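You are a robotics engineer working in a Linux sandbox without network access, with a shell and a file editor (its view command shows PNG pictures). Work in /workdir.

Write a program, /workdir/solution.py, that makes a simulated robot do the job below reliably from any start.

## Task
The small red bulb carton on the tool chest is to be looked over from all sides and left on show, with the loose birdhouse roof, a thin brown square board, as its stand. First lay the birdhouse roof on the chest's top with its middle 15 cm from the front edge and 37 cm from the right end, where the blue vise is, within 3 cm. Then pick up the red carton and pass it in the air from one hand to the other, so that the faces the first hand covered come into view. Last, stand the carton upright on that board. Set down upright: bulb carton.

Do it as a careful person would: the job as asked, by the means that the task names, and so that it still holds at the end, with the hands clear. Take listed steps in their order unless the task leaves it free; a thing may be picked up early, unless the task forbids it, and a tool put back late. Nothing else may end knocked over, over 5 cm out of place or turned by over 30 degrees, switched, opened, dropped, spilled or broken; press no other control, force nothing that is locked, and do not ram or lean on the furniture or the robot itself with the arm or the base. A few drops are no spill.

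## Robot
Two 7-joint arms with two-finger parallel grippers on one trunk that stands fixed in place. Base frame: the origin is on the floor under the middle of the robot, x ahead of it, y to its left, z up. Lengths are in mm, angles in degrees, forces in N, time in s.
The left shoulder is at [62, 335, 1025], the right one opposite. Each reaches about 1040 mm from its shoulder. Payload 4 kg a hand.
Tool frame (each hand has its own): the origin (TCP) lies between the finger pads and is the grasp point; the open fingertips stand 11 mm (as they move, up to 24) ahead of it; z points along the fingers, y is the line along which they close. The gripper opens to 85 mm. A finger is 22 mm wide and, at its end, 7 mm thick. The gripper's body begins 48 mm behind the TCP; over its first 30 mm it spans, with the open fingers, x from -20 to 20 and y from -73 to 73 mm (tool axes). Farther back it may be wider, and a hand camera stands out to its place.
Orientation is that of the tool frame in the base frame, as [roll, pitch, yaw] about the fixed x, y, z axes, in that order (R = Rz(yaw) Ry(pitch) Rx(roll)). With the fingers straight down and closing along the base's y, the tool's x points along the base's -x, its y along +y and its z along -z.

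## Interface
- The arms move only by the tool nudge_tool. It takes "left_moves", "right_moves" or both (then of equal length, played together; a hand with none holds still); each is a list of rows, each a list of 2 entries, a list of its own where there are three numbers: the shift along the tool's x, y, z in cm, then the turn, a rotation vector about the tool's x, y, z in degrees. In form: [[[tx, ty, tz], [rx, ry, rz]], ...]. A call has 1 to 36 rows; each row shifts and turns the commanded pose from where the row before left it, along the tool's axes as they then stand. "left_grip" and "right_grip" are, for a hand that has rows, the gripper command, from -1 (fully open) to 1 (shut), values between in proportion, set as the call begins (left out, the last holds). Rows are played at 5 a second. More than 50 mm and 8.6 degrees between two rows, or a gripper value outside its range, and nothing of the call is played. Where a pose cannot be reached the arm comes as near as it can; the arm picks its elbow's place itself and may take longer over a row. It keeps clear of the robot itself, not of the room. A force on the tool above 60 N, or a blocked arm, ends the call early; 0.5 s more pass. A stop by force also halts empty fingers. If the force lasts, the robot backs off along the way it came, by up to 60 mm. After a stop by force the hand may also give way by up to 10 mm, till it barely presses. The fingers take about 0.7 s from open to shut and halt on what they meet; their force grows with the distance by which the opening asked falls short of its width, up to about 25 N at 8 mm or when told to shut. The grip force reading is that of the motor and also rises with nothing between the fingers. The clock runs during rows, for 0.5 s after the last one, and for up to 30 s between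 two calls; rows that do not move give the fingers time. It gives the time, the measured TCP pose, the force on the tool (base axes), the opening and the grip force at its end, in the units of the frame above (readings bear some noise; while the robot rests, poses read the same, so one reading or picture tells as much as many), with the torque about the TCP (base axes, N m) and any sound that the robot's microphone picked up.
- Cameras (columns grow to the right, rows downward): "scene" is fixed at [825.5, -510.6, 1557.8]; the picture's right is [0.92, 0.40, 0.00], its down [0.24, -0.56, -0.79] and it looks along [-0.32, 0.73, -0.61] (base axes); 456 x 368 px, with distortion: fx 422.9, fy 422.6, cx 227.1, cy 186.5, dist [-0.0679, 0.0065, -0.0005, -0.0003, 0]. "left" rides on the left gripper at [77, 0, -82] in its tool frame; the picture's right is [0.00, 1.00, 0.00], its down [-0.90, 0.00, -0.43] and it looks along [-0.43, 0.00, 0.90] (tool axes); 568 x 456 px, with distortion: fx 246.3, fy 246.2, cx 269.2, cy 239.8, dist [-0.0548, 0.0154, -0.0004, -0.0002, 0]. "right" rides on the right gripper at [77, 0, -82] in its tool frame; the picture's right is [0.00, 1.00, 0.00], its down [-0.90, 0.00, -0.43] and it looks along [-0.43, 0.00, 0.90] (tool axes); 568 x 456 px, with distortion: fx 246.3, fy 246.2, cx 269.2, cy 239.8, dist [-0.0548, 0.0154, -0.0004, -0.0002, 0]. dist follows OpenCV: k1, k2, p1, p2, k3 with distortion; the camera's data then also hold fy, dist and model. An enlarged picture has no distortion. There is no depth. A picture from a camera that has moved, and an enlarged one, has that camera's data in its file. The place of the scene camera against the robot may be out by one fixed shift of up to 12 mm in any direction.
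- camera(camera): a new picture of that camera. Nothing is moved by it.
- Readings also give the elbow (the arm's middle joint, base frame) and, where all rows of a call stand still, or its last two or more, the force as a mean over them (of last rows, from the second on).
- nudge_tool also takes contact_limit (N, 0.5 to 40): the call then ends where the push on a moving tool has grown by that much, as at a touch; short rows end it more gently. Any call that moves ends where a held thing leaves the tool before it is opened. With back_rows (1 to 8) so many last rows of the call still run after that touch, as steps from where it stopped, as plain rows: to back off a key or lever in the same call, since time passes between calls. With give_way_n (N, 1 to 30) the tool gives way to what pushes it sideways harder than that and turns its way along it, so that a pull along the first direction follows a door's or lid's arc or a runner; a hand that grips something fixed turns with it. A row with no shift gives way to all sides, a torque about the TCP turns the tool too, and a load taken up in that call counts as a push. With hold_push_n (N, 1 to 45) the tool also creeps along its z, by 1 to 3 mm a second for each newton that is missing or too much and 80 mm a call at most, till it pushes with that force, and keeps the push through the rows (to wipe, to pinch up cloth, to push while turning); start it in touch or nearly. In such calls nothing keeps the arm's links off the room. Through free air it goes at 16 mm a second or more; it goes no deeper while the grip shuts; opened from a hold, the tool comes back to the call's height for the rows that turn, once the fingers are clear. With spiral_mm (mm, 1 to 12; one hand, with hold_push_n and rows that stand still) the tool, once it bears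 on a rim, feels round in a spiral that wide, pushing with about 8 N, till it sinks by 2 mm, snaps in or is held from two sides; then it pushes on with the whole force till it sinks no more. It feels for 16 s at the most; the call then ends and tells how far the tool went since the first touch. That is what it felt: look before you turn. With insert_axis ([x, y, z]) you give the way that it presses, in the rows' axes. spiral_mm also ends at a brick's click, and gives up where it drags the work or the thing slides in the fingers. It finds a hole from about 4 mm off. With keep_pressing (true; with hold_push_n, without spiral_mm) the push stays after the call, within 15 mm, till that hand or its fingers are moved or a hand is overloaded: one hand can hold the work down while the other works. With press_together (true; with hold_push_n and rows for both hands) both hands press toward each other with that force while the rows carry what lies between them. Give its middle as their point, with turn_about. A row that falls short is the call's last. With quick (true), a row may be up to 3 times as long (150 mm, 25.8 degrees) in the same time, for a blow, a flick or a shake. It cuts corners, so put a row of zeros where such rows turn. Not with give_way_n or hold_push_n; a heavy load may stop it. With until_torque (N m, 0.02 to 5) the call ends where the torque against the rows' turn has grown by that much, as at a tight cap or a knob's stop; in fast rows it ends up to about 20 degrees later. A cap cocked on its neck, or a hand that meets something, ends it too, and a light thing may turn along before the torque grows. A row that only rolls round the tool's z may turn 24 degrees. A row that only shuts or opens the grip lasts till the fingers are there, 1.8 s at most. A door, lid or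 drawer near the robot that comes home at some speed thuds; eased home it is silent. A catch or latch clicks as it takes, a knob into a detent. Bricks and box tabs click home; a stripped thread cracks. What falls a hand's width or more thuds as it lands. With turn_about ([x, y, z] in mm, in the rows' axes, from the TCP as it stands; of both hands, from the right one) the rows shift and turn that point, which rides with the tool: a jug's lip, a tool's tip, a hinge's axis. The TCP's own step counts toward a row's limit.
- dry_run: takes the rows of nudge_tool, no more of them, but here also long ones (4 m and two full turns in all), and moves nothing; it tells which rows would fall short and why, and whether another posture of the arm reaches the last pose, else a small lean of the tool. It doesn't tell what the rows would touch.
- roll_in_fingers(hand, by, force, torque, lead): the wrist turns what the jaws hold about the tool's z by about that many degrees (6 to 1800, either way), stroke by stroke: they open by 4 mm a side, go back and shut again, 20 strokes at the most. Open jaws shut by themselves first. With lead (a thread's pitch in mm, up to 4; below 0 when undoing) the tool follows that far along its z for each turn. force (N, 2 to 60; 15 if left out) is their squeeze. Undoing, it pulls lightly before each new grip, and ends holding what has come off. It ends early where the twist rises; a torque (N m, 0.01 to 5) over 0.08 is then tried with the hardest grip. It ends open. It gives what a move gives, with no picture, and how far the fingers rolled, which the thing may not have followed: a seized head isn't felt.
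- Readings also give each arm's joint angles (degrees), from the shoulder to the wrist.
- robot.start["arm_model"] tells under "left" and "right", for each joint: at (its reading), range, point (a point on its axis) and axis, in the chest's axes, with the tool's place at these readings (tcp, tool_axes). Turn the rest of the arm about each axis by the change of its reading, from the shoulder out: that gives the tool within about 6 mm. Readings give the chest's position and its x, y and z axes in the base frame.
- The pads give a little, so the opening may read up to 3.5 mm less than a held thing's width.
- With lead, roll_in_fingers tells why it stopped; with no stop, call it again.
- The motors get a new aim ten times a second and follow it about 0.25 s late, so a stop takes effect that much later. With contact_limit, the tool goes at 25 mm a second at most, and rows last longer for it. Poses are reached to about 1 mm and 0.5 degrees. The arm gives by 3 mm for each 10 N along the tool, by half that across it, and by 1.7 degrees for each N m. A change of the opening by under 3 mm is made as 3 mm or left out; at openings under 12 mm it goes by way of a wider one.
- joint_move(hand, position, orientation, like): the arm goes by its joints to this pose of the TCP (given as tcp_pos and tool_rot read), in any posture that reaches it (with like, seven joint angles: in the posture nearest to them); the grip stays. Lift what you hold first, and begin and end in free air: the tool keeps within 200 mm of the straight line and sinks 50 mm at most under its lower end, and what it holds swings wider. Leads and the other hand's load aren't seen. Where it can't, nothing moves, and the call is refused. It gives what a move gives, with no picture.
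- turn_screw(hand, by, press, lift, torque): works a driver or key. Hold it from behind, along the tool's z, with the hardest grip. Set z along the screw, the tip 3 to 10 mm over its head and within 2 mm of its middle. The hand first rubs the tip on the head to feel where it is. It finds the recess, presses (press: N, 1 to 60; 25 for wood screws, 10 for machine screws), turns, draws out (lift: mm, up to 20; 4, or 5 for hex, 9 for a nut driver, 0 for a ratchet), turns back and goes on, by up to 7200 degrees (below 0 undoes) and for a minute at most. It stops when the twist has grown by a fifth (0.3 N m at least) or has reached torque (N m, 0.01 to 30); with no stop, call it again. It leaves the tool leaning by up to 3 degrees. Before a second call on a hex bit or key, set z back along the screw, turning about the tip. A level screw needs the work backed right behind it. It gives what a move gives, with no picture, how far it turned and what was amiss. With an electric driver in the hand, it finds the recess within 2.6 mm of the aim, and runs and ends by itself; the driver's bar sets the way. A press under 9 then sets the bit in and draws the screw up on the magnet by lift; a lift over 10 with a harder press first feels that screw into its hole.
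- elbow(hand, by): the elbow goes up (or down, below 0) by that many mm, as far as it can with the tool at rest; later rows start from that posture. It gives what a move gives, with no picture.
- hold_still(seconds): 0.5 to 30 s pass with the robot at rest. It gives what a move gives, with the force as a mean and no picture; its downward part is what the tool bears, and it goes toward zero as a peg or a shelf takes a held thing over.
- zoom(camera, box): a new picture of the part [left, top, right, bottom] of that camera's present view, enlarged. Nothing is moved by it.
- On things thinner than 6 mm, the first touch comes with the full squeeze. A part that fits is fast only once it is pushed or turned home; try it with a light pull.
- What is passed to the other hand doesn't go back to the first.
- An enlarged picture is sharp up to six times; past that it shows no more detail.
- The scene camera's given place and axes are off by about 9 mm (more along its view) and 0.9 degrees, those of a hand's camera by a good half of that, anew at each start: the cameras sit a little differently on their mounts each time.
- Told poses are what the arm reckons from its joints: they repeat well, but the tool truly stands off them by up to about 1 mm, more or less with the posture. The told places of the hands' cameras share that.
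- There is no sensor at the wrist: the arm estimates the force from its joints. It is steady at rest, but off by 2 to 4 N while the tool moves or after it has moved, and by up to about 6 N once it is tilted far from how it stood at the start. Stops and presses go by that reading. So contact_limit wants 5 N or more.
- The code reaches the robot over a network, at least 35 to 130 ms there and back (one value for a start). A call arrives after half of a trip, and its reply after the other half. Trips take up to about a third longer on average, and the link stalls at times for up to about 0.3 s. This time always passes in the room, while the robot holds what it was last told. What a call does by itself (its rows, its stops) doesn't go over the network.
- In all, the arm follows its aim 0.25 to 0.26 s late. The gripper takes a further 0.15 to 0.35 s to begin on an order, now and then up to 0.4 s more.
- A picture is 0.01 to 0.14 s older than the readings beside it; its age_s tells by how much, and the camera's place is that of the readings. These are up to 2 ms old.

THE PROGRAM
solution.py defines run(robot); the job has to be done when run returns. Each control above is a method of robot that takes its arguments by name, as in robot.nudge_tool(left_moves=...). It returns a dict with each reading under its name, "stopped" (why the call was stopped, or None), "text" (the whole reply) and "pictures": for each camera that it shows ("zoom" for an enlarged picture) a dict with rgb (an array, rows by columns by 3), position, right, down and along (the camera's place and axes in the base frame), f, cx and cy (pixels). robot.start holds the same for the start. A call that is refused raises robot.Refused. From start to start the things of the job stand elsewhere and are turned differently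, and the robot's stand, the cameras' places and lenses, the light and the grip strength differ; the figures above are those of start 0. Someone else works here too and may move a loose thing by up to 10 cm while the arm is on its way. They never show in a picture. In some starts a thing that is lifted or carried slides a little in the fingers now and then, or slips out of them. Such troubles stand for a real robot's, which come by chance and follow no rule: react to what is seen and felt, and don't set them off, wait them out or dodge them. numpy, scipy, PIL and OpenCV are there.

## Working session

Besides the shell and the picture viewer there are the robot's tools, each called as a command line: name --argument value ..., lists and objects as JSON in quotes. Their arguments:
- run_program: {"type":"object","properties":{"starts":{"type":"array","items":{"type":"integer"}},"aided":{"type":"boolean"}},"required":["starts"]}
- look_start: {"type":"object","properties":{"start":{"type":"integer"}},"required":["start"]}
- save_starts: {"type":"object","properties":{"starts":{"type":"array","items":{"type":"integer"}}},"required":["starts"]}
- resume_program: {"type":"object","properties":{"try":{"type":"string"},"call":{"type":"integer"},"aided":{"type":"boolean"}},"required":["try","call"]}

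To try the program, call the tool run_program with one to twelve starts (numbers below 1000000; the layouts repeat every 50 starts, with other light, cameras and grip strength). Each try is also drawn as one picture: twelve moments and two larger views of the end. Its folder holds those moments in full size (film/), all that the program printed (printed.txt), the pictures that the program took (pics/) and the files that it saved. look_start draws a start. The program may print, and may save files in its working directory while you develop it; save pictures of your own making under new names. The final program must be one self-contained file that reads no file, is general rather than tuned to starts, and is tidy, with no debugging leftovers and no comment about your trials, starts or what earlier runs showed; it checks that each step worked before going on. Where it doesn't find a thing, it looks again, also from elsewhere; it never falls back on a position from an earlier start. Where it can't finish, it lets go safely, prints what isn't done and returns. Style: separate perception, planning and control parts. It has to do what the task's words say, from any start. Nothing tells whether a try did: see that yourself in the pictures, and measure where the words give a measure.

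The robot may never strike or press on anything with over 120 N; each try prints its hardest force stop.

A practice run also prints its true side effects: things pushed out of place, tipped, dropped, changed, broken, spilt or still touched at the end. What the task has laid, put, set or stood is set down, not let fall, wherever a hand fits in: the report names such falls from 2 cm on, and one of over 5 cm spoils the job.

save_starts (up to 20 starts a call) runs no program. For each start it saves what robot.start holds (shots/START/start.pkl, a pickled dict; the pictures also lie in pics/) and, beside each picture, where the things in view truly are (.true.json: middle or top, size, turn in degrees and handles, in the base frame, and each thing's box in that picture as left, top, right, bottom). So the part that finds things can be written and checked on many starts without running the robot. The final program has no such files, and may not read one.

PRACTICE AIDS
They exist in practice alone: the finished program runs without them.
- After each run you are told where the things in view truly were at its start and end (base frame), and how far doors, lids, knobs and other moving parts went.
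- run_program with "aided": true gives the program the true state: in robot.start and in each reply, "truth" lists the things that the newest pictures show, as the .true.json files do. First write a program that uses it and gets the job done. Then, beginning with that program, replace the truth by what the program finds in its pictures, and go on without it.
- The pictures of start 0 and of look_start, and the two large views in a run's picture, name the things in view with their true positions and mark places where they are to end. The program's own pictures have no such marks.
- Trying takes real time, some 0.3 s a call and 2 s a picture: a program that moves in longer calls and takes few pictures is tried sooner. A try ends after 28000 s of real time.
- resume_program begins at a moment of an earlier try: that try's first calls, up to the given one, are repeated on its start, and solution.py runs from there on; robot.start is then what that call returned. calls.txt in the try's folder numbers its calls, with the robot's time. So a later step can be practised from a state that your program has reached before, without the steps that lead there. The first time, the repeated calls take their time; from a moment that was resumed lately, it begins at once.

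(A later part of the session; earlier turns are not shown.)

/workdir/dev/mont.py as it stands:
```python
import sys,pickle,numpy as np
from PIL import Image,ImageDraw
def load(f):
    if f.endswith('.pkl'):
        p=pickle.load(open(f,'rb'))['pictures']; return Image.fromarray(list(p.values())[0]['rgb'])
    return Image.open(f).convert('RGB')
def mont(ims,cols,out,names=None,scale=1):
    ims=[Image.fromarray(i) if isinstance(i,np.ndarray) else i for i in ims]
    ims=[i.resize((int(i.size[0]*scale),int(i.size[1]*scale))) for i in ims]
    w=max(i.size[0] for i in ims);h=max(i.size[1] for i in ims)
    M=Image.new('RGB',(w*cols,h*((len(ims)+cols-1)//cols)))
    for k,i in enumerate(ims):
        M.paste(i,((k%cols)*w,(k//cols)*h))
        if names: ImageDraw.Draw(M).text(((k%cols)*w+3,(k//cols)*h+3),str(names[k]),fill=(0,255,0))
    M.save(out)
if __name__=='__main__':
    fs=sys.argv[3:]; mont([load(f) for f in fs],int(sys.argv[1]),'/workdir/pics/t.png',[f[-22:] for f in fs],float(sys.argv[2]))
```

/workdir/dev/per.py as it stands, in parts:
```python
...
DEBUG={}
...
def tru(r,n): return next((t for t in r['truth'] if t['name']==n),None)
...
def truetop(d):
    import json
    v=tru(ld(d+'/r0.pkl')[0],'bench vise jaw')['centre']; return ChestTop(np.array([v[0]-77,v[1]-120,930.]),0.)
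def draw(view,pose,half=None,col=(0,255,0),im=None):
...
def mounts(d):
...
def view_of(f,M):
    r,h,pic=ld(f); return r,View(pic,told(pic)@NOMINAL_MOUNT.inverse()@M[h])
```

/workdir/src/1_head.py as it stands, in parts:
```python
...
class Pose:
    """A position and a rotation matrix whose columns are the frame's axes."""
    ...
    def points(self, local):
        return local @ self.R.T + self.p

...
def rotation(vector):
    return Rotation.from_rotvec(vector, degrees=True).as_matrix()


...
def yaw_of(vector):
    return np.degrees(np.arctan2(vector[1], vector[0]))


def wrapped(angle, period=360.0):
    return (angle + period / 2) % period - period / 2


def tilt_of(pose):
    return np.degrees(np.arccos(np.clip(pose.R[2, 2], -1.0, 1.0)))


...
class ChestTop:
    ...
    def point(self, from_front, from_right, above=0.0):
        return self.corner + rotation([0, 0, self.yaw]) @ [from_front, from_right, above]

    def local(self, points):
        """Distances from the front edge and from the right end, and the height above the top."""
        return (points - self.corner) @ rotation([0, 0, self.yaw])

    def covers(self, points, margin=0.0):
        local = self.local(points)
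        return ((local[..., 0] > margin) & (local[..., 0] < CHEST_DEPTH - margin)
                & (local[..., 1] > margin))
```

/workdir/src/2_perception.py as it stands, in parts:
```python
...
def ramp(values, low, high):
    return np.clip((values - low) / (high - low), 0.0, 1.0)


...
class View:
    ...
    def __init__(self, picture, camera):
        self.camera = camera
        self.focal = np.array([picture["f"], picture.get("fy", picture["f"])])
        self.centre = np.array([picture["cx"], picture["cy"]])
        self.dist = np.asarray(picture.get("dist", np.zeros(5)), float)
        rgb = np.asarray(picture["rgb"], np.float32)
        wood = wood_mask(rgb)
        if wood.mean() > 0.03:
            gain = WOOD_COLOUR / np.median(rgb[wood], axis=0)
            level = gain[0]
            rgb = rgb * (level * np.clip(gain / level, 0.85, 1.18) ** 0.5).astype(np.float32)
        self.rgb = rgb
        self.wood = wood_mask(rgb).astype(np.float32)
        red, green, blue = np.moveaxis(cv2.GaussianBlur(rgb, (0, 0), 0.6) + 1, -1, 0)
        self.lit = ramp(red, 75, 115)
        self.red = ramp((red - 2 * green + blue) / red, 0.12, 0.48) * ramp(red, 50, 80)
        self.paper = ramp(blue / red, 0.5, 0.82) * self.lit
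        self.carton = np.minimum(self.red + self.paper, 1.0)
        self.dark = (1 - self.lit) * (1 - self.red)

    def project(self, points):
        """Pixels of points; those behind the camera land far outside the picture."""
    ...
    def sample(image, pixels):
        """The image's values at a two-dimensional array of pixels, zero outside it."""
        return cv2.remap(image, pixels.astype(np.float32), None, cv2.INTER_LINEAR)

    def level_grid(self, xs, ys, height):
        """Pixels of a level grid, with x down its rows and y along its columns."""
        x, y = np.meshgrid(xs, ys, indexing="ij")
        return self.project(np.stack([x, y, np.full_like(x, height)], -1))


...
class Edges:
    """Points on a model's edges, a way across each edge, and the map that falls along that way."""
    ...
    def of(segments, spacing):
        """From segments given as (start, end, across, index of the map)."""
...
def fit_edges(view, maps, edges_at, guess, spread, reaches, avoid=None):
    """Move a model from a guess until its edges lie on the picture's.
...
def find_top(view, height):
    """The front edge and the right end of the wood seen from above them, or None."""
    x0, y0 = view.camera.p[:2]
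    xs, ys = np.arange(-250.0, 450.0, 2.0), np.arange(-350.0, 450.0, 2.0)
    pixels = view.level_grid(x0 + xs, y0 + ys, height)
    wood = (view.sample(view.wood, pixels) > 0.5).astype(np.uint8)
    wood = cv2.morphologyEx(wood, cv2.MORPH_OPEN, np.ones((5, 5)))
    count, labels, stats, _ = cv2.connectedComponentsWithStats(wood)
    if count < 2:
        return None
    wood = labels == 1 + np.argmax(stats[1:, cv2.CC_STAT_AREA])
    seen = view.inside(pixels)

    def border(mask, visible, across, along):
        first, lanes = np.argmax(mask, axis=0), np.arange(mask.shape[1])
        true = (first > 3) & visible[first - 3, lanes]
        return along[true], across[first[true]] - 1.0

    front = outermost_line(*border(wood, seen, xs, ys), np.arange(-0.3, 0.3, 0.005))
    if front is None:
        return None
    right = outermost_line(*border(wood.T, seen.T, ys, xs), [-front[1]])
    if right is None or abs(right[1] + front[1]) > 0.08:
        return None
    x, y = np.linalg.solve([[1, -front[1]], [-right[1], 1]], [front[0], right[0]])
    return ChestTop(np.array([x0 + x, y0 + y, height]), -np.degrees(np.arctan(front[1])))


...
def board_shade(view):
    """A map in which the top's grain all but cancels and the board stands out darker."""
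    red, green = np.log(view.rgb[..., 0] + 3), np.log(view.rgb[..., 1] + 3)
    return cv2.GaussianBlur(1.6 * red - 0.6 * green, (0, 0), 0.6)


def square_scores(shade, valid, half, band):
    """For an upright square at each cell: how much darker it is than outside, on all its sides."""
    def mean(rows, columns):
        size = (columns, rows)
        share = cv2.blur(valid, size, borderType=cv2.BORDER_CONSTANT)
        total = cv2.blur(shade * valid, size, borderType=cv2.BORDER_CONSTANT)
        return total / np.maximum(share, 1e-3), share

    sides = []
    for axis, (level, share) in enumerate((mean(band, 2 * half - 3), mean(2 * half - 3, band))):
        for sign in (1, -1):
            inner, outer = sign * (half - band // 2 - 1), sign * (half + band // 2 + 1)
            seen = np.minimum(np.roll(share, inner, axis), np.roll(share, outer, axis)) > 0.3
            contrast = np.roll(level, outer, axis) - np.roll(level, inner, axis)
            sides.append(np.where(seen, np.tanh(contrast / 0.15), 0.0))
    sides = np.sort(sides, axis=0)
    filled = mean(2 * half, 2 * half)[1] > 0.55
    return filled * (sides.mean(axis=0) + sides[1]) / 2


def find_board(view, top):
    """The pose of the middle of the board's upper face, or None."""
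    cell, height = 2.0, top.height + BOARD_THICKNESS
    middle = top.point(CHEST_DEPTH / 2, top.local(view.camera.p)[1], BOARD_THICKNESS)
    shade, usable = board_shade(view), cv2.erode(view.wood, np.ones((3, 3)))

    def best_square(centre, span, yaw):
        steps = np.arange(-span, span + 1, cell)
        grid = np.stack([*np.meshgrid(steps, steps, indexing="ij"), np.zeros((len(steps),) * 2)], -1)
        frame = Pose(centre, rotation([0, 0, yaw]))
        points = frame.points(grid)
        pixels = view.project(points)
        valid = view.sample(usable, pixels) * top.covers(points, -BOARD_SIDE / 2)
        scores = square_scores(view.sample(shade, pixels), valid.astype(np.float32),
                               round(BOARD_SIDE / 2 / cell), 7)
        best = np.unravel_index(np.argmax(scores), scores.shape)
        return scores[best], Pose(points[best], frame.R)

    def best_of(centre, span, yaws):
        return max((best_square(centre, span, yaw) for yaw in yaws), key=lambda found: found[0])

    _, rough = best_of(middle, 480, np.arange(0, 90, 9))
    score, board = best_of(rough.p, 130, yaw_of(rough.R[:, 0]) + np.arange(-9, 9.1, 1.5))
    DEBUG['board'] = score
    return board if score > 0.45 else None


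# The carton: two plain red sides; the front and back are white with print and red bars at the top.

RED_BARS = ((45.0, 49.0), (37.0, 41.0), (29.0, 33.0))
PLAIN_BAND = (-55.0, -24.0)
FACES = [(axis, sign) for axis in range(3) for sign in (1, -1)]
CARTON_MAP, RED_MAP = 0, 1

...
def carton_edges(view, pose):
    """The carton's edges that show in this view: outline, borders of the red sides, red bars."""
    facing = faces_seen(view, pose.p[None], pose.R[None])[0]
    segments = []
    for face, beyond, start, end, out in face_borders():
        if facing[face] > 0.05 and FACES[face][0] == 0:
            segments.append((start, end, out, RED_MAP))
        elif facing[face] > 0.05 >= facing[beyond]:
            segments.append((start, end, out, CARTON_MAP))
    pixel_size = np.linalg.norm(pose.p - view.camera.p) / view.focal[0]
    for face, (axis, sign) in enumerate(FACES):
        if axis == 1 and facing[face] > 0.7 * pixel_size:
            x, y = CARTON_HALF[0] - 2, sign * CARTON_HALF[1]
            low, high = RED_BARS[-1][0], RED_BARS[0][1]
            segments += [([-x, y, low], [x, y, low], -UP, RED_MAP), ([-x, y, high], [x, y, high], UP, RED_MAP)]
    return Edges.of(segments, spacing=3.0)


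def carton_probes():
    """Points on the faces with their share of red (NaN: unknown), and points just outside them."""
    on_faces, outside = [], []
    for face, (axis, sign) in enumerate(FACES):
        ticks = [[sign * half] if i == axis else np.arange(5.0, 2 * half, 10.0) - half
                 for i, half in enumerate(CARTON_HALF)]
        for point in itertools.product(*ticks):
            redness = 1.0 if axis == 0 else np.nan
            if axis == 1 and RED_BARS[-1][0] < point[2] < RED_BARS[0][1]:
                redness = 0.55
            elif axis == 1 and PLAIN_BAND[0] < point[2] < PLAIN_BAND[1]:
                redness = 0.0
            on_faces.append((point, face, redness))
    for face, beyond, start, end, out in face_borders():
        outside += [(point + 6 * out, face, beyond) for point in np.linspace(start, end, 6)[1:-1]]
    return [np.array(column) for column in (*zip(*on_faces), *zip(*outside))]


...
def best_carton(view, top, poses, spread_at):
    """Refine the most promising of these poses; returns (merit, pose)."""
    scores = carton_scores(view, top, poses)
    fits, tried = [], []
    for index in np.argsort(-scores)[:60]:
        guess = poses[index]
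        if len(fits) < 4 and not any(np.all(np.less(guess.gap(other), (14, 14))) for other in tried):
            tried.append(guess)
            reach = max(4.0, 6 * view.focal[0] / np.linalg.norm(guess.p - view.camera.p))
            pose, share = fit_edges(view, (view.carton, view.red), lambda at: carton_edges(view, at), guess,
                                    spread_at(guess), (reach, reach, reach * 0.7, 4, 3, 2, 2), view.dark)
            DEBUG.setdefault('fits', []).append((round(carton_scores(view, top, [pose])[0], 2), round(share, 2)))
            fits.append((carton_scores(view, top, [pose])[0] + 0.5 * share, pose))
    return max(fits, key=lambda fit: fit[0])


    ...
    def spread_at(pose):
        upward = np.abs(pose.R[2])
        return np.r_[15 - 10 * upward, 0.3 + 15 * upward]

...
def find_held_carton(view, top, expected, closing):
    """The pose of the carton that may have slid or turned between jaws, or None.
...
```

View /workdir/pics/t.png

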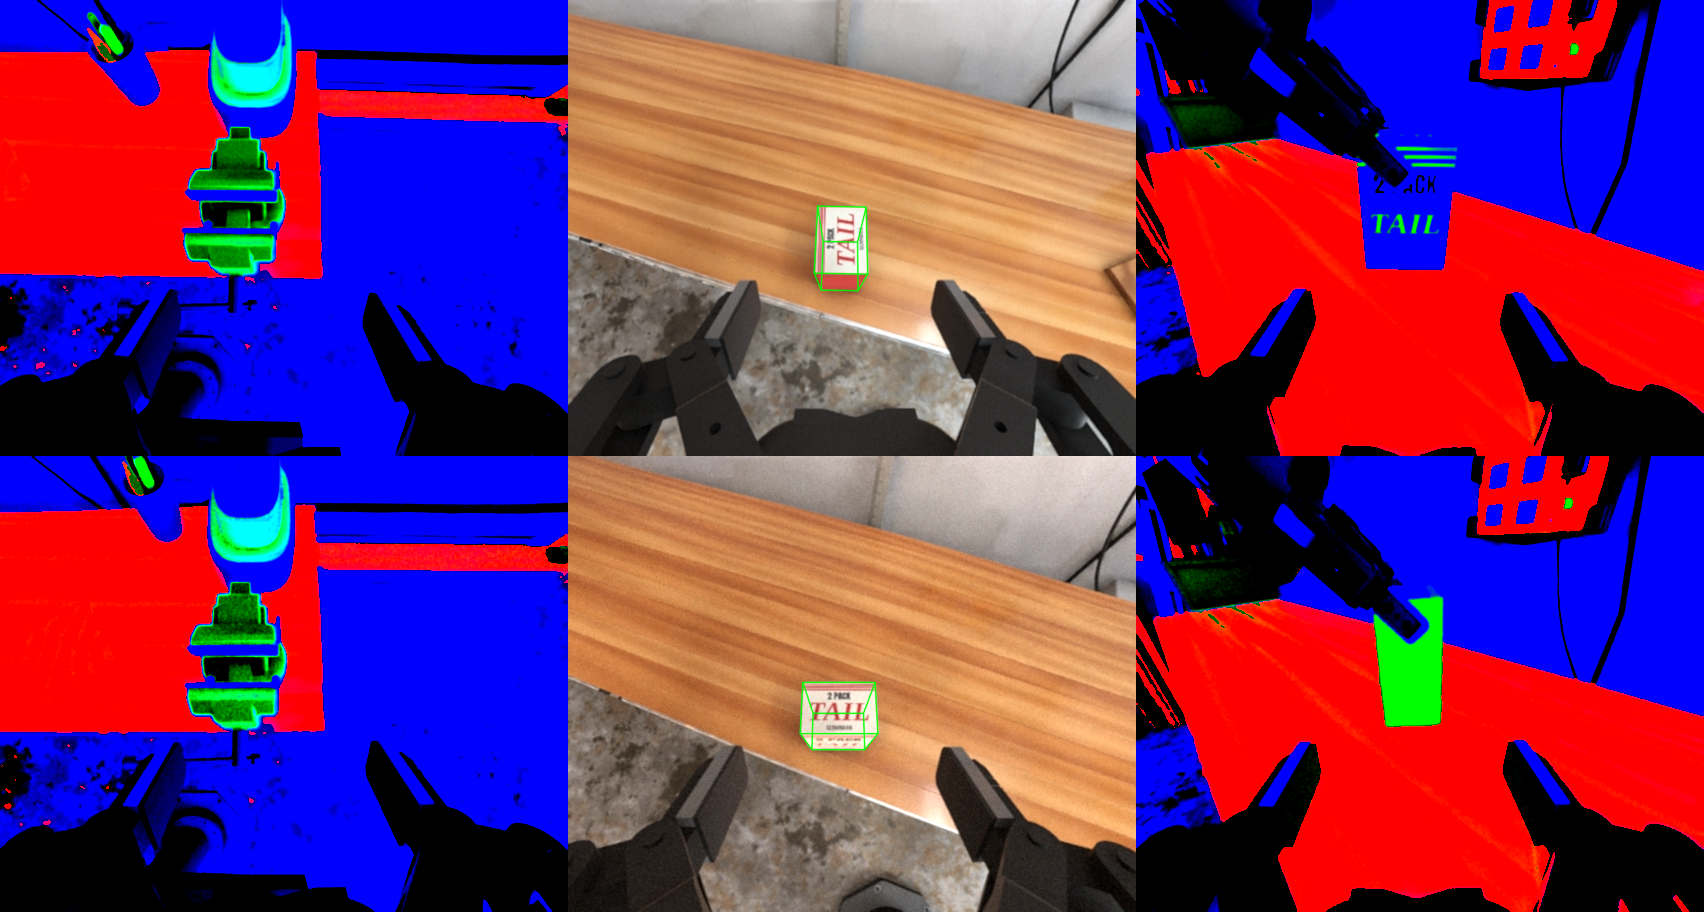

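```bash
cd /workdir && python3 - <<'EOF'
s=open('src/2_perception.py').read()
s=s.replace("""        self.red = ramp((red - 2 * green + blue) / red, 0.12, 0.48) * ramp(red, 50, 80)
""","""        self.red = (ramp((red - 2 * green + blue) / red, 0.12, 0.48) * ramp(red, 50, 80)
                    * ramp(1 - blue / red, 0.0, 0.15))
""")
s=s.replace("""    count, labels, stats, _ = cv2.connectedComponentsWithStats(wood)
    if count < 2:
        return None
    wood = labels == 1 + np.argmax(stats[1:, cv2.CC_STAT_AREA])
""","""    _, labels, stats, _ = cv2.connectedComponentsWithStats(wood)
    wood = (wood > 0) & (stats[labels, cv2.CC_STAT_AREA] > 600)
""")
open('src/2_perception.py','w').write(s)
EOF
cat > dev/t_b.py <<'EOF'
exec(open('/workdir/dev/per.py').read())
ims=[]
for d in sorted(glob.glob('/workdir/runs/006_*')):
    top=truetop(d); M=mounts(d); r,v=view_of(d+'/r0.pkl',M); t=find_top(v,930.); print('  top',t and (t.corner-top.corner,round(t.yaw,1)))
for s,n in ((17,'r1'),(17,'r2_0'),(5,'r1'),(3,'l0')):
    d=f'/workdir/runs/006_start{s}'; top=truetop(d); M=mounts(d); r,v=view_of(f'{d}/{n}.pkl',M); T=tru(r,'birdhouse roof')
    px=v.level_grid(T['centre'][0]+np.arange(-150,150.),T['centre'][1]+np.arange(-150,150.),941.)
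    L=np.log(v.rgb+3)
    ims.append(v.sample(v.rgb,px).clip(0,255).astype(np.uint8))
    for f in (board_shade(v),cv2.GaussianBlur(L[...,0]-0.45*L[...,2],(0,0),.6),cv2.GaussianBlur(np.log(np.maximum(v.rgb[...,0]-v.rgb[...,2],5)),(0,0),.6),cv2.GaussianBlur(np.log(np.maximum(v.rgb[...,0]+v.rgb[...,1]-2*v.rgb[...,2],5)),(0,0),.6)):
        a=v.sample(f.astype(np.float32),px); a=((a-np.median(a))/.6*255+170).clip(0,255).astype(np.uint8); ims.append(np.dstack([a]*3))
mont(ims,5,'/workdir/pics/t.png')
# label bands
RED_BARS=((45.,49.),(29.,33.))
r,v=view_of('/workdir/runs/006_start1/r10.pkl',mounts('/workdir/runs/006_start1')); T=tru(r,'bulb box')
def ce(view,pose,f=carton_edges):
    e=f(view,pose); k=~((e.maps==1)&(np.abs(e.points[:,0])<34)); return Edges(e.points[k],e.along[k],e.across[k],e.maps[k])
P,sh=fit_edges(v,(v.carton,v.red),lambda a:ce(v,a),Pose(np.array(T['centre']),rotation([0,0,T['yaw']])),[3,3,3,.3,.3,2],(6,4,2,2),v.dark); print(P.p-T['centre'],sh)
sg=np.sign(((v.camera.p-P.p)@P.R)[1]); zs=np.arange(56,-56,-.5)
G=np.array([[[x,sg*25,z] for x in np.arange(-30,30.)] for z in zs]); red=v.sample(v.red,v.project(P.points(G))).mean(1); 
print([float(z) for z,a,b in zip(zs,red,red[1:]) if (a>.5)!=(b>.5)], [float(z) for z,a,b in zip(zs,red,red[1:]) if (a>.05)!=(b>.05)])
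EOF
python3 dev/t_b.py
```

```text
  top (array([ -5.3, -14.4,   0. ]), np.float64(0.5))
  top (array([ -1.1, -19.6,   0. ]), np.float64(0.7))
  top (array([  0.8, -17.2,   0. ]), np.float64(-0.1))
  top (array([  3.9, -21.2,   0. ]), np.float64(0.8))
  top (array([  5.5, -20.5,   0. ]), np.float64(-0.5))
  top (array([  3.6, -20.8,   0. ]), np.float64(0.5))
[ 1.3  3.2 -0.2] 0.5833333333333334
[51.0, 48.5, 45.5, 42.5, 40.0, 37.0] [51.5, 47.5, 46.0, 42.0, 40.5, 36.5, 0.5, -17.5]
```

View /workdir/pics/t.png

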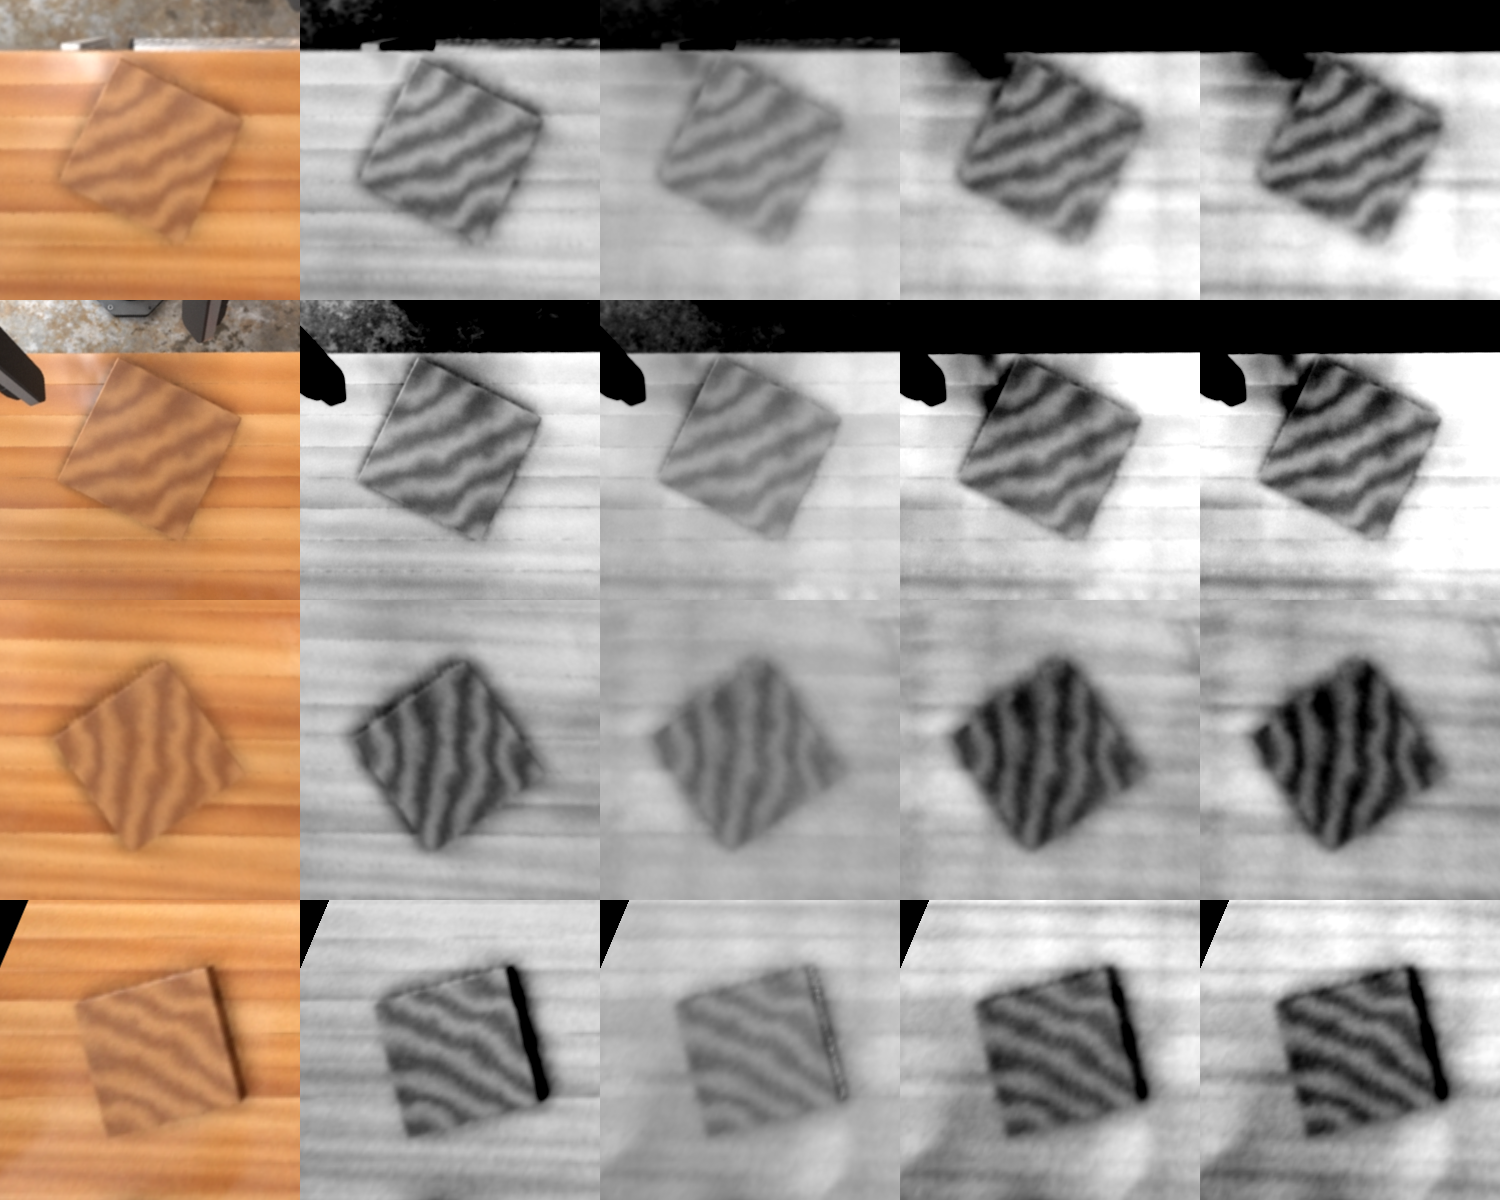

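```bash
cd /workdir
cat > dev/t_e.py <<'EOF'
exec(open('/workdir/dev/per.py').read())
from PIL import Image
ims=[]
for s in (1,3):
    d=f'/workdir/runs/006_start{s}'; top=truetop(d); M=mounts(d); r,v=view_of(d+'/r0.pkl',M)
    px=v.level_grid(top.corner[0]+np.arange(-60,240.,.75),top.corner[1]+np.arange(-80,220.,.75),930.)
    im=v.sample(v.rgb,px).clip(0,255).astype(np.uint8); im[80,::4]=[0,255,0]; im[::4,107]=[0,255,0]; ims.append(im)
ims.append(Image.open('/workdir/runs/002_start1/pics/000_scene.png').convert('RGB'))
mont(ims,3,'/workdir/pics/t.png')
EOF
python3 dev/t_e.py
```

```text
(no output)
```

View /workdir/pics/t.png

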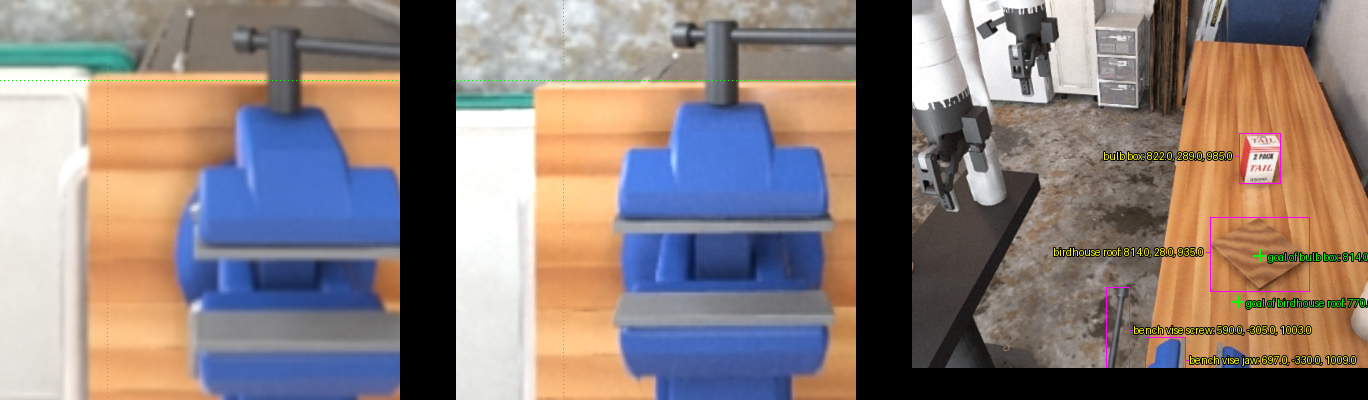

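```bash
cd /workdir
python3 - <<'EOF'
s=open('src/2_perception.py').read()
s=s.replace("""    red, green = np.log(view.rgb[..., 0] + 3), np.log(view.rgb[..., 1] + 3)
    return cv2.GaussianBlur(1.6 * red - 0.6 * green, (0, 0), 0.6)""","""    red, blue = np.log(view.rgb[..., 0] + 3), np.log(view.rgb[..., 2] + 3)
    return cv2.GaussianBlur(red - 0.45 * blue, (0, 0), 0.6)""")
s=s.replace("contrast / 0.15","contrast / 0.08")
s=s.replace('''    """The pose of the middle of the board's upper face, or None."""
    cell, height = 2.0, top.height + BOARD_THICKNESS
    middle = top.point(CHEST_DEPTH / 2, top.local(view.camera.p)[1], BOARD_THICKNESS)''','''    """The pose of the board's middle, or None."""
    cell = 2.0
    middle = top.point(CHEST_DEPTH / 2, top.local(view.camera.p)[1], BOARD_THICKNESS / 2)''')
s=s.replace("""RED_BARS = ((45.0, 49.0), (37.0, 41.0), (29.0, 33.0))
PLAIN_BAND = (-55.0, -24.0)""","""BARS_BAND = (37.0, 51.0)
PLAIN_BANDS = ((-55.0, -22.0), (3.0, 33.0))""")
s=s.replace("CARTON_MAP, RED_MAP = 0, 1","CARTON_MAP, RED_MAP, BARS_MAP = range(3)")
a=s.index("    pixel_size = np.linalg.norm(pose.p"); b=s.index("    return Edges.of(segments, spacing=3.0)")
s=s[:a]+"""    for face, (axis, sign) in enumerate(FACES):
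        if axis == 1 and facing[face] > 0.35:
            (low, high), x, y = BARS_BAND, CARTON_HALF[0], sign * CARTON_HALF[1]
            segments.append(([2 - x, y, low], [x - 2, y, low], -UP, BARS_MAP))
            segments += [([way * x, y, low + 1], [way * x, y, high - 1], [way, 0, 0], BARS_MAP)
                         for side, way in enumerate((1, -1)) if facing[side] <= 0.05]
"""+s[b:]
s=s.replace("""            if axis == 1 and RED_BARS[-1][0] < point[2] < RED_BARS[0][1]:
                redness = 0.55
            elif axis == 1 and PLAIN_BAND[0] < point[2] < PLAIN_BAND[1]:""","""            if axis == 1 and BARS_BAND[0] < point[2] < BARS_BAND[1]:
                redness = 0.45
            elif axis == 1 and any(low < point[2] < high for low, high in PLAIN_BANDS):""")
a=s.index("    fits, tried = [], []"); b=s.index("            DEBUG.setdefault")
s=s[:a]+"""    scale = view.focal[0] / np.linalg.norm(poses[np.argmax(scores)].p - view.camera.p)
    bars = cv2.morphologyEx(view.red, cv2.MORPH_CLOSE, np.ones((2 * round(2.2 * scale) + 1,) * 2))
    reach = max(4.0, 6 * scale)
    fits, tried = [], []
    for index in np.argsort(-scores)[:60]:
        guess = poses[index]
        if len(fits) < 4 and not any(max(guess.gap(other)) < 14 for other in tried):
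            tried.append(guess)
            pose, share = fit_edges(view, (view.carton, view.red, bars), lambda at: carton_edges(view, at),
                                    guess, spread_at(guess), (reach, reach, reach * 0.7, 4, 3, 2, 2), view.dark)
"""+s[b:]
open('src/2_perception.py','w').write(s)
EOF
cat > dev/t_h.py <<'EOF'
exec(open('/workdir/dev/per.py').read())
ims=[];nm=[]
for d in sorted(glob.glob('/workdir/runs/006_*')):
    top=truetop(d); print(d[-7:]); M=mounts(d)
    for n in ('r0','r1','r2_0','r4','l0','l9','l11','r10'):
        try: r,v=view_of(f'{d}/{n}.pkl',M)
        except FileNotFoundError: continue
        b=find_board(v,top); T=tru(r,'birdhouse roof')
        print(' ',n,round(float(DEBUG['board']),2),b and T and (b.p-T['centre'])[:2].round(),end=';')
    print()
    if d[-2:]=='t2': continue
    w70=d[-1]=='8'
    for n in ('l5','l6','r5','r6','r7','r8','r9'):
        r,v=view_of(f'{d}/{n}.pkl',M); T=tru(r,'bulb box')
        cl=(0 if w70 else 1) if n not in('r8','r9') else (1 if w70 else 0)
        E=Pose(np.array(T['centre']),rotation([0,0,T['yaw']]))@Pose(4*np.eye(3)[1-cl]+7*UP,rotation(5*np.eye(3)[cl]))
        DEBUG.clear(); c=find_held_carton(v,top,E,cl)
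        print(' ',n,round(DEBUG['merit'],2),c and ((c.p-T['centre']).round(),round(wrapped(yaw_of(c.R[:,0])-T['yaw'],180)),int(round(tilt_of(c))),T['tilt']),end=';')
        if d[-2:] in('t8','t3') and n in('l6','r5','r7','r9'): ims.append(draw(v,c)); nm.append(d[-2:]+n)
    print()
mont(ims,4,'/workdir/pics/t.png',nm,.75)
EOF
python3 dev/t_h.py | sed 's/array//g'
```

```text
_start1
  r0 0.64 [-0.  4.];  r1 0.71 [-3.  7.];  r2_0 0.71 [-4.  1.];  r4 0.68 [-3.  3.];  l0 0.65 [0. 1.];  l9 0.72 [11. -5.];  l11 0.87 [-2.  5.];  r10 0.8 [-5.  5.];
  l5 1.28 (([-0., -0., -0.]), 0, 0, 0);  l6 1.23 (([ 2., -2., -3.]), 0, 3, 0);  r5 1.21 (([0., 2., 0.]), 0, 0, 0);  r6 1.21 (([1., 4., 0.]), 0, 0, 0);  r7 1.02 (([ 2.,  3., -0.]), 0, 0, 0);  r8 1.13 (([ 2.,  4., -1.]), 0, 1, 1);  r9 1.1 (([ 2.,  2., -1.]), 0, 1, 1);
start17
  r0 0.69 [-1. -4.];  r1 0.65 [-3.  0.];  r2_0 0.77 [-2. -1.];  r4 0.69 [-4. -3.];  l0 0.78 [2. 8.];  l9 0.56 [ 187. -233.];  l11 0.87 [1. 5.];  r10 0.75 [-6. -5.];
  l5 1.07 (([ 2.,  1., -1.]), 0, 4, 0);  l6 1.24 (([ 3., -2., -3.]), 0, 3, 0);  r5 1.17 (([-1., -0., -1.]), 0, 0, 0);  r6 1.18 (([-0.,  0., -2.]), 0, 0, 0);  r7 1.01 (([ 0., -0., -2.]), 0, 0, 0);  r8 1.05 (([-0., -0., -2.]), 0, 0, 0);  r9 1.08 (([ 0., -1., -2.]), 1, 1, 1);
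_start2
  r0 0.72 [ 6. -5.];  r1 0.7 [0. 1.];  r2_0 0.77 [-1.  0.];  r4 0.68 [ 9. -3.];  l0 0.79 [-3.  8.];
_start3
  r0 0.75 [-0. -2.];  r1 0.69 [3. 4.];  r2_0 0.71 [-15.  -0.];  r4 0.68 [5. 3.];  l0 0.61 [6. 9.];  l9 0.68 [ 185. -244.];  l11 0.79 [-13.  -9.];  r10 0.7 [-13.  -2.];
  l5 1.19 (([ 1.,  2., -4.]), 0, 2, 0);  l6 1.23 (([ 3., -3., -4.]), 0, 5, 1);  r5 1.22 (([1., 1., 2.]), 0, 1, 1);  r6 1.21 (([2., 1., 1.]), 0, 1, 1);  r7 1.03 (([2., 1., 0.]), 0, 1, 1);  r8 1.09 (([2., 1., 0.]), 0, 1, 1);  r9 1.1 (([3., 1., 0.]), 0, 2, 1);
_start5
  r0 0.33 None;  r1 0.72 [ 5. -1.];  r2_0 0.79 [1. 1.];  r4 0.74 [ 4. -0.];  l0 0.78 [-3.  8.];  l9 0.62 [219. -63.];  l11 0.88 [0. 7.];  r10 0.79 [-1.  2.];
  l5 1.29 (([-1., -1., -2.]), 0, 0, 0);  l6 1.3 (([ 0., -1., -2.]), 0, 1, 0);  r5 1.21 (([3., 1., 2.]), 0, 1, 0);  r6 1.2 (([4., 3., 1.]), -1, 0, 0);  r7 1.0 (([ 4.,  3., -1.]), -1, 1, 0);  r8 1.09 (([ 3.,  3., -0.]), -1, 0, 1);  r9 0.84 (([22., -0.,  9.]), 0, 37, 3);
_start8
  r0 0.77 [-2. -5.];  r1 0.61 [-3. -0.];  r2_0 0.74 [-2. -2.];  r4 0.72 [-4. -1.];  l0 0.7 [-0. 12.];  l9 0.71 [10. -5.];  l11 0.87 [ 12. -25.];  r10 0.78 [ 0. -7.];
  l5 1.2 (([-4., -3., -2.]), 0, 6, 0);  l6 1.24 (([-9.,  8.,  2.]), 0, 12, 2);  r5 1.16 (([ 1.,  2., -1.]), 0, 3, 2);  r6 1.16 (([ 0.,  2., -1.]), 0, 3, 2);  r7 1.11 (([ 1.,  2., -2.]), 0, 3, 2);  r8 1.04 (([0., 2., 2.]), 0, 2, 1);  r9 1.12 (([ 2.,  0., -2.]), 0, 1, 1);
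```

View /workdir/pics/t.png

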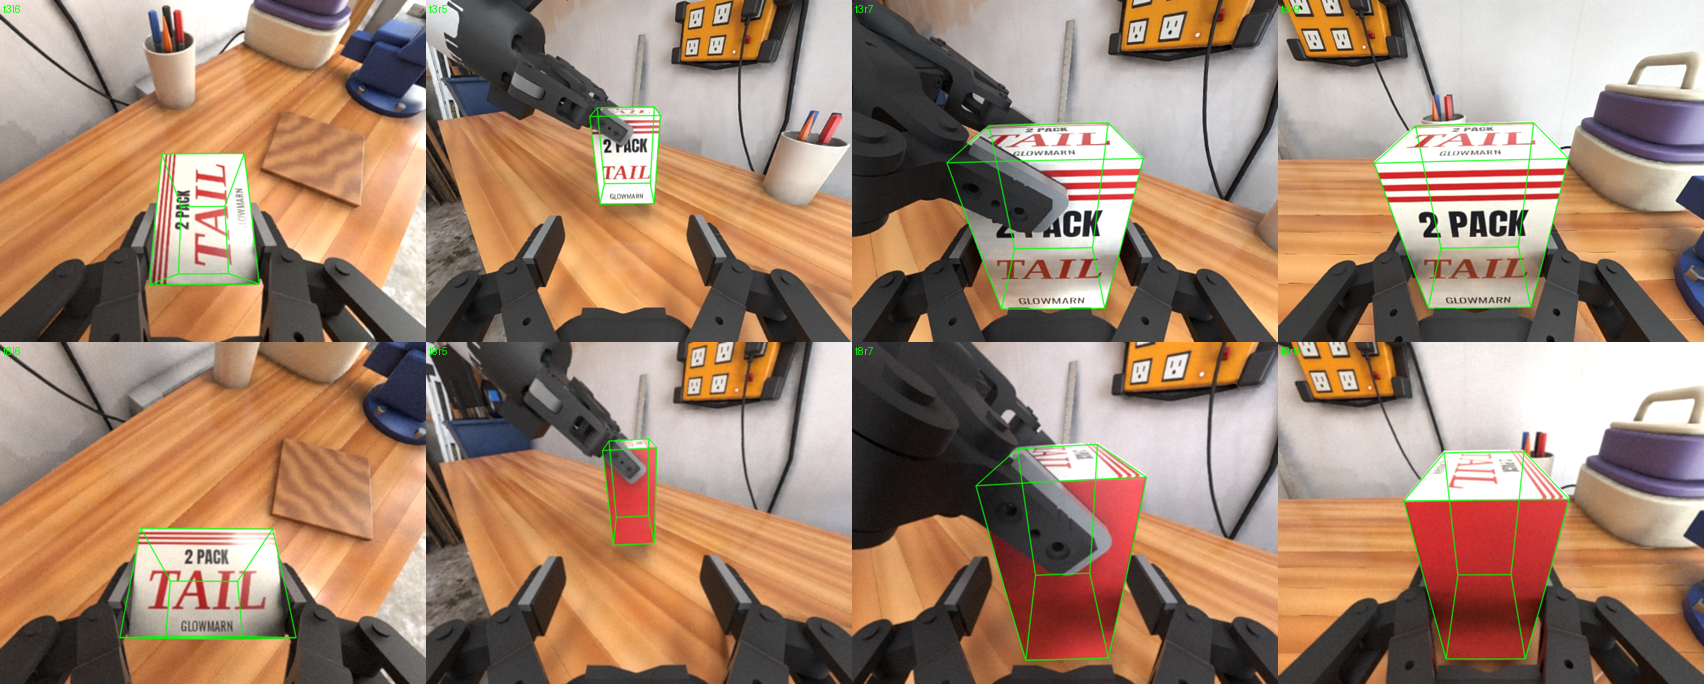

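```bash
cd /workdir && python3 - <<'EOF'
s=open('src/2_perception.py').read()
a=s.index("def square_scores"); b=s.index("# The carton: two plain")
s=s[:a]+'''def square_scores(shade, valid, half, band):
    """For an upright square at each cell, up to 1: is it darker than all around it, and wavy?"""
    def mean(image, rows, columns):
        share = cv2.blur(valid, (columns, rows), borderType=cv2.BORDER_CONSTANT)
        total = cv2.blur(image * valid, (columns, rows), borderType=cv2.BORDER_CONSTANT)
        return total / np.maximum(share, 1e-3), share

    within, filled = mean(shade, 2 * half - 1, 2 * half - 1)
    waves = np.minimum(np.abs(shade - mean(shade, 15, 15)[0]), 0.04)
    wavy = ramp(mean(waves, 2 * half - 13, 2 * half - 13)[0], PAR[0], PAR[1])
    total, count = np.zeros_like(shade), np.zeros_like(shade)
    piece = 2 * (half // 3) + 1
    for axis, (level, share) in enumerate((mean(shade, band, piece), mean(shade, piece, band))):
        for sign, along in itertools.product((1, -1), (1 - piece, 0, piece - 1)):
            inner = (sign * (half - band // 2 - 1), along), (axis, 1 - axis)
            outer = (sign * (half + band // 2 + 1), along), (axis, 1 - axis)
            seen = np.minimum(np.roll(share, *inner), np.roll(share, *outer)) > 0.5
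            around = np.roll(level, *outer)
            total += seen * (np.tanh((around - np.roll(level, *inner)) / PAR[2]) + np.tanh((around - within) / PAR[3]))
            count += seen
    return total / (2 * np.maximum(count, 6) + 2) * wavy * (filled > 0.4)


def find_board(view, top):
    """The pose of the board's middle, or None."""
    cell = 2.0
    middle = top.point(CHEST_DEPTH / 2, top.local(view.camera.p)[1], BOARD_THICKNESS / 2)
    shade, usable = board_shade(view), cv2.erode(view.wood, np.ones((3, 3)))

    def best_square(centre, span, yaw, band):
        steps = np.arange(-span, span + 1, cell)
        grid = np.stack([*np.meshgrid(steps, steps, indexing="ij"), np.zeros((len(steps),) * 2)], -1)
        frame = Pose(centre, rotation([0, 0, yaw]))
        points = frame.points(grid)
        pixels = view.project(points)
        valid = view.sample(usable, pixels) * top.covers(points, -BOARD_SIDE / 2)
        scores = square_scores(view.sample(shade, pixels), valid.astype(np.float32),
                               round(BOARD_SIDE / 2 / cell), band)
        best = np.unravel_index(np.argmax(scores), scores.shape)
        return scores[best], Pose(points[best], frame.R)

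    def best_of(centre, span, yaws, band):
        return max((best_square(centre, span, yaw, band) for yaw in yaws), key=lambda found: found[0])

    _, rough = best_of(middle, 480, np.arange(0, 90, 9), 7)
    score, board = best_of(rough.p, 110, yaw_of(rough.R[:, 0]) + np.arange(-9, 9.1, 1.5), PAR[4])
    DEBUG['board'] = score
    return board if score > PAR[5] else None


'''+s[b:]
open('src/2_perception.py','w').write(s)
EOF
cat > dev/t_b2.py <<'EOF'
exec(open('/workdir/dev/per.py').read())
data=[]
for d in sorted(glob.glob('/workdir/runs/006_*')):
    top=truetop(d); M=mounts(d)
    for n in ('r1','r2_0','r4','l0b','l9','l10','l11','l2_0'):
        try: r,v=view_of(f'{d}/{n}.pkl',M)
        except FileNotFoundError: continue
        data.append((d[-2:],n,v,top,tru(r,'birdhouse roof')))
for PAR in ([.008,.016,.06,.1,5,0],[.008,.016,.1,.15,3,0]):
    print(PAR); last=None
    for d,n,v,top,T in data:
        b=find_board(v,top)
        if d!=last: print(); last=d
        print(n,round(float(DEBUG['board']),2),b and T and (b.p-T['centre'])[:2].round().astype(int),end='; ')
    print()
EOF
python3 dev/t_b2.py
```

```text
[0.008, 0.016, 0.06, 0.1, 5, 0]

r1 0.54 [-3  7]; r2_0 0.68 [ 210 -156]; r4 0.62 [251 -52]; l0b 0.73 [255 -56]; l9 0.74 [258 -60]; l10 0.83 [ 2 13]; l11 0.74 [-3  6]; l2_0 0.34 [75 66]; 
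r1 0.58 [342 -30]; r2_0 0.55 [-2 -1]; r4 0.53 [-2 -1]; l0b 0.61 [292  46]; l9 0.45 [ 304 -201]; l10 0.74 [-6 18]; l11 0.71 [0 6]; l2_0 0.43 [128 566]; 
r1 0.56 [ 303 -209]; r2_0 0.56 [-1  2]; r4 0.55 [ 7 -6]; l0b 0.63 [281  39]; l2_0 0.63 [293  62]; 
r1 0.53 [5 4]; r2_0 0.63 [223  -8]; r4 0.54 [ 6 -4]; l0b 0.44 [-2 19]; l9 0.73 [303  60]; l10 0.73 [-45   9]; l11 0.72 [ 1 11]; l2_0 0.39 [ 74 665]; 
r1 0.58 [ 8 -1]; r2_0 0.61 [-1  3]; r4 0.6 [ 205 -216]; l0b 0.64 [244 -10]; l9 0.68 [249 -49]; l10 0.77 [ 1 16]; l11 0.79 [-1  8]; l2_0 0.37 [-68 493]; 
r1 0.61 [ 205 -314]; r2_0 0.56 [-3  0]; r4 0.53 [-5  1]; l0b 0.55 [-2 11]; l9 0.64 [295 -92]; l10 0.74 [3 7]; l11 0.76 [ 15 -23]; l2_0 0.39 [-72 550]; 
[0.008, 0.016, 0.1, 0.15, 3, 0]

r1 0.48 [ 166 -325]; r2_0 0.5 [ 211 -110]; r4 0.46 [ 220 -214]; l0b 0.54 [256 -54]; l9 0.59 [262 -59]; l10 0.66 [-2 12]; l11 0.57 [259 -58]; l2_0 0.23 [74 65]; 
r1 0.49 [ 263 -305]; r2_0 0.33 [0 5]; r4 0.49 [ 221 -226]; l0b 0.48 [294  46]; l9 0.34 [ 303 -202]; l10 0.55 [-8 15]; l11 0.48 [-7 13]; l2_0 0.28 [129 570]; 
r1 0.51 [ 222 -476]; r2_0 0.33 [  4 -10]; r4 0.45 [ 216 -192]; l0b 0.49 [283  47]; l2_0 0.49 [293  62]; 
r1 0.53 [ 157 -322]; r2_0 0.45 [224   3]; r4 0.5 [ 219 -198]; l0b 0.55 [296  61]; l9 0.58 [303  60]; l10 0.57 [-44  10]; l11 0.48 [1 9]; l2_0 0.24 [ 76 665]; 
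r1 0.48 [ 181 -481]; r2_0 0.36 [-5  2]; r4 0.46 [ 213 -211]; l0b 0.48 [239 -45]; l9 0.52 [249 -49]; l10 0.58 [-37  -8]; l11 0.55 [-2 10]; l2_0 0.22 [-70 489]; 
r1 0.49 [ 207 -314]; r2_0 0.41 [ 256 -200]; r4 0.32 [ 9 -3]; l0b 0.51 [285 -89]; l9 0.52 [298 -93]; l10 0.51 [-34  -3]; l11 0.54 [ 16 -24]; l2_0 0.27 [-79 558]; 
```

```bash
cd /workdir && cat > dev/t_b3.py <<'EOF'
exec(open('/workdir/dev/per.py').read())
A=[]
for d in sorted(glob.glob('/workdir/runs/006_*')):
    top=truetop(d); M=mounts(d)
    for n in ('r2_0','r4'):
        r,v=view_of(f'{d}/{n}.pkl',M); T=tru(r,'birdhouse roof')
        s=np.arange(-99.5,100); G=np.stack([*np.meshgrid(s,s,indexing='ij'),np.zeros((200,200))],-1)
        P=Pose(np.r_[T['centre'][:2],941.],rotation([0,0,T['yaw']])); a=v.sample(board_shade(v),v.project(P.points(G)))
        A.append(a-a[30:170,30:170].mean())
A=np.array(A); m=np.median(A,0)
print([round(float(np.corrcoef(a[30:170,30:170].ravel(),m[30:170,30:170].ravel())[0,1]),2) for a in A])
t=cv2.resize(m[30:170,30:170],(14,14),interpolation=cv2.INTER_AREA); print(t.min(),t.max(),np.median(m[5:20]),np.median(m[:,180:195]))
lo,st=-0.065,0.015
print('\n'.join(''.join(str(int(x)) for x in r) for r in np.clip(np.round((t-lo)/st),0,9)))
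g=lambda a:np.dstack([((a/.4+.5)*255).clip(0,255).astype(np.uint8)]*3)
mont([g(a) for a in A[::2]]+[g(m)],7,'/workdir/pics/t.png')
EOF
python3 dev/t_b3.py
```

```text
[0.76, 0.76, 0.88, 0.81, 0.72, 0.72, 0.88, 0.92, 0.8, 0.76, 0.92, 0.88]
-0.06811681 0.057838246 0.13127393 0.1306476
86477643256436
64374334664257
31473367642675
32563774226733
55635742257436
87427525674247
74267438841365
52664267413752
34621574246533
46512762476267
76225622772576
52167312752753
20275103611642
44565104402633
```

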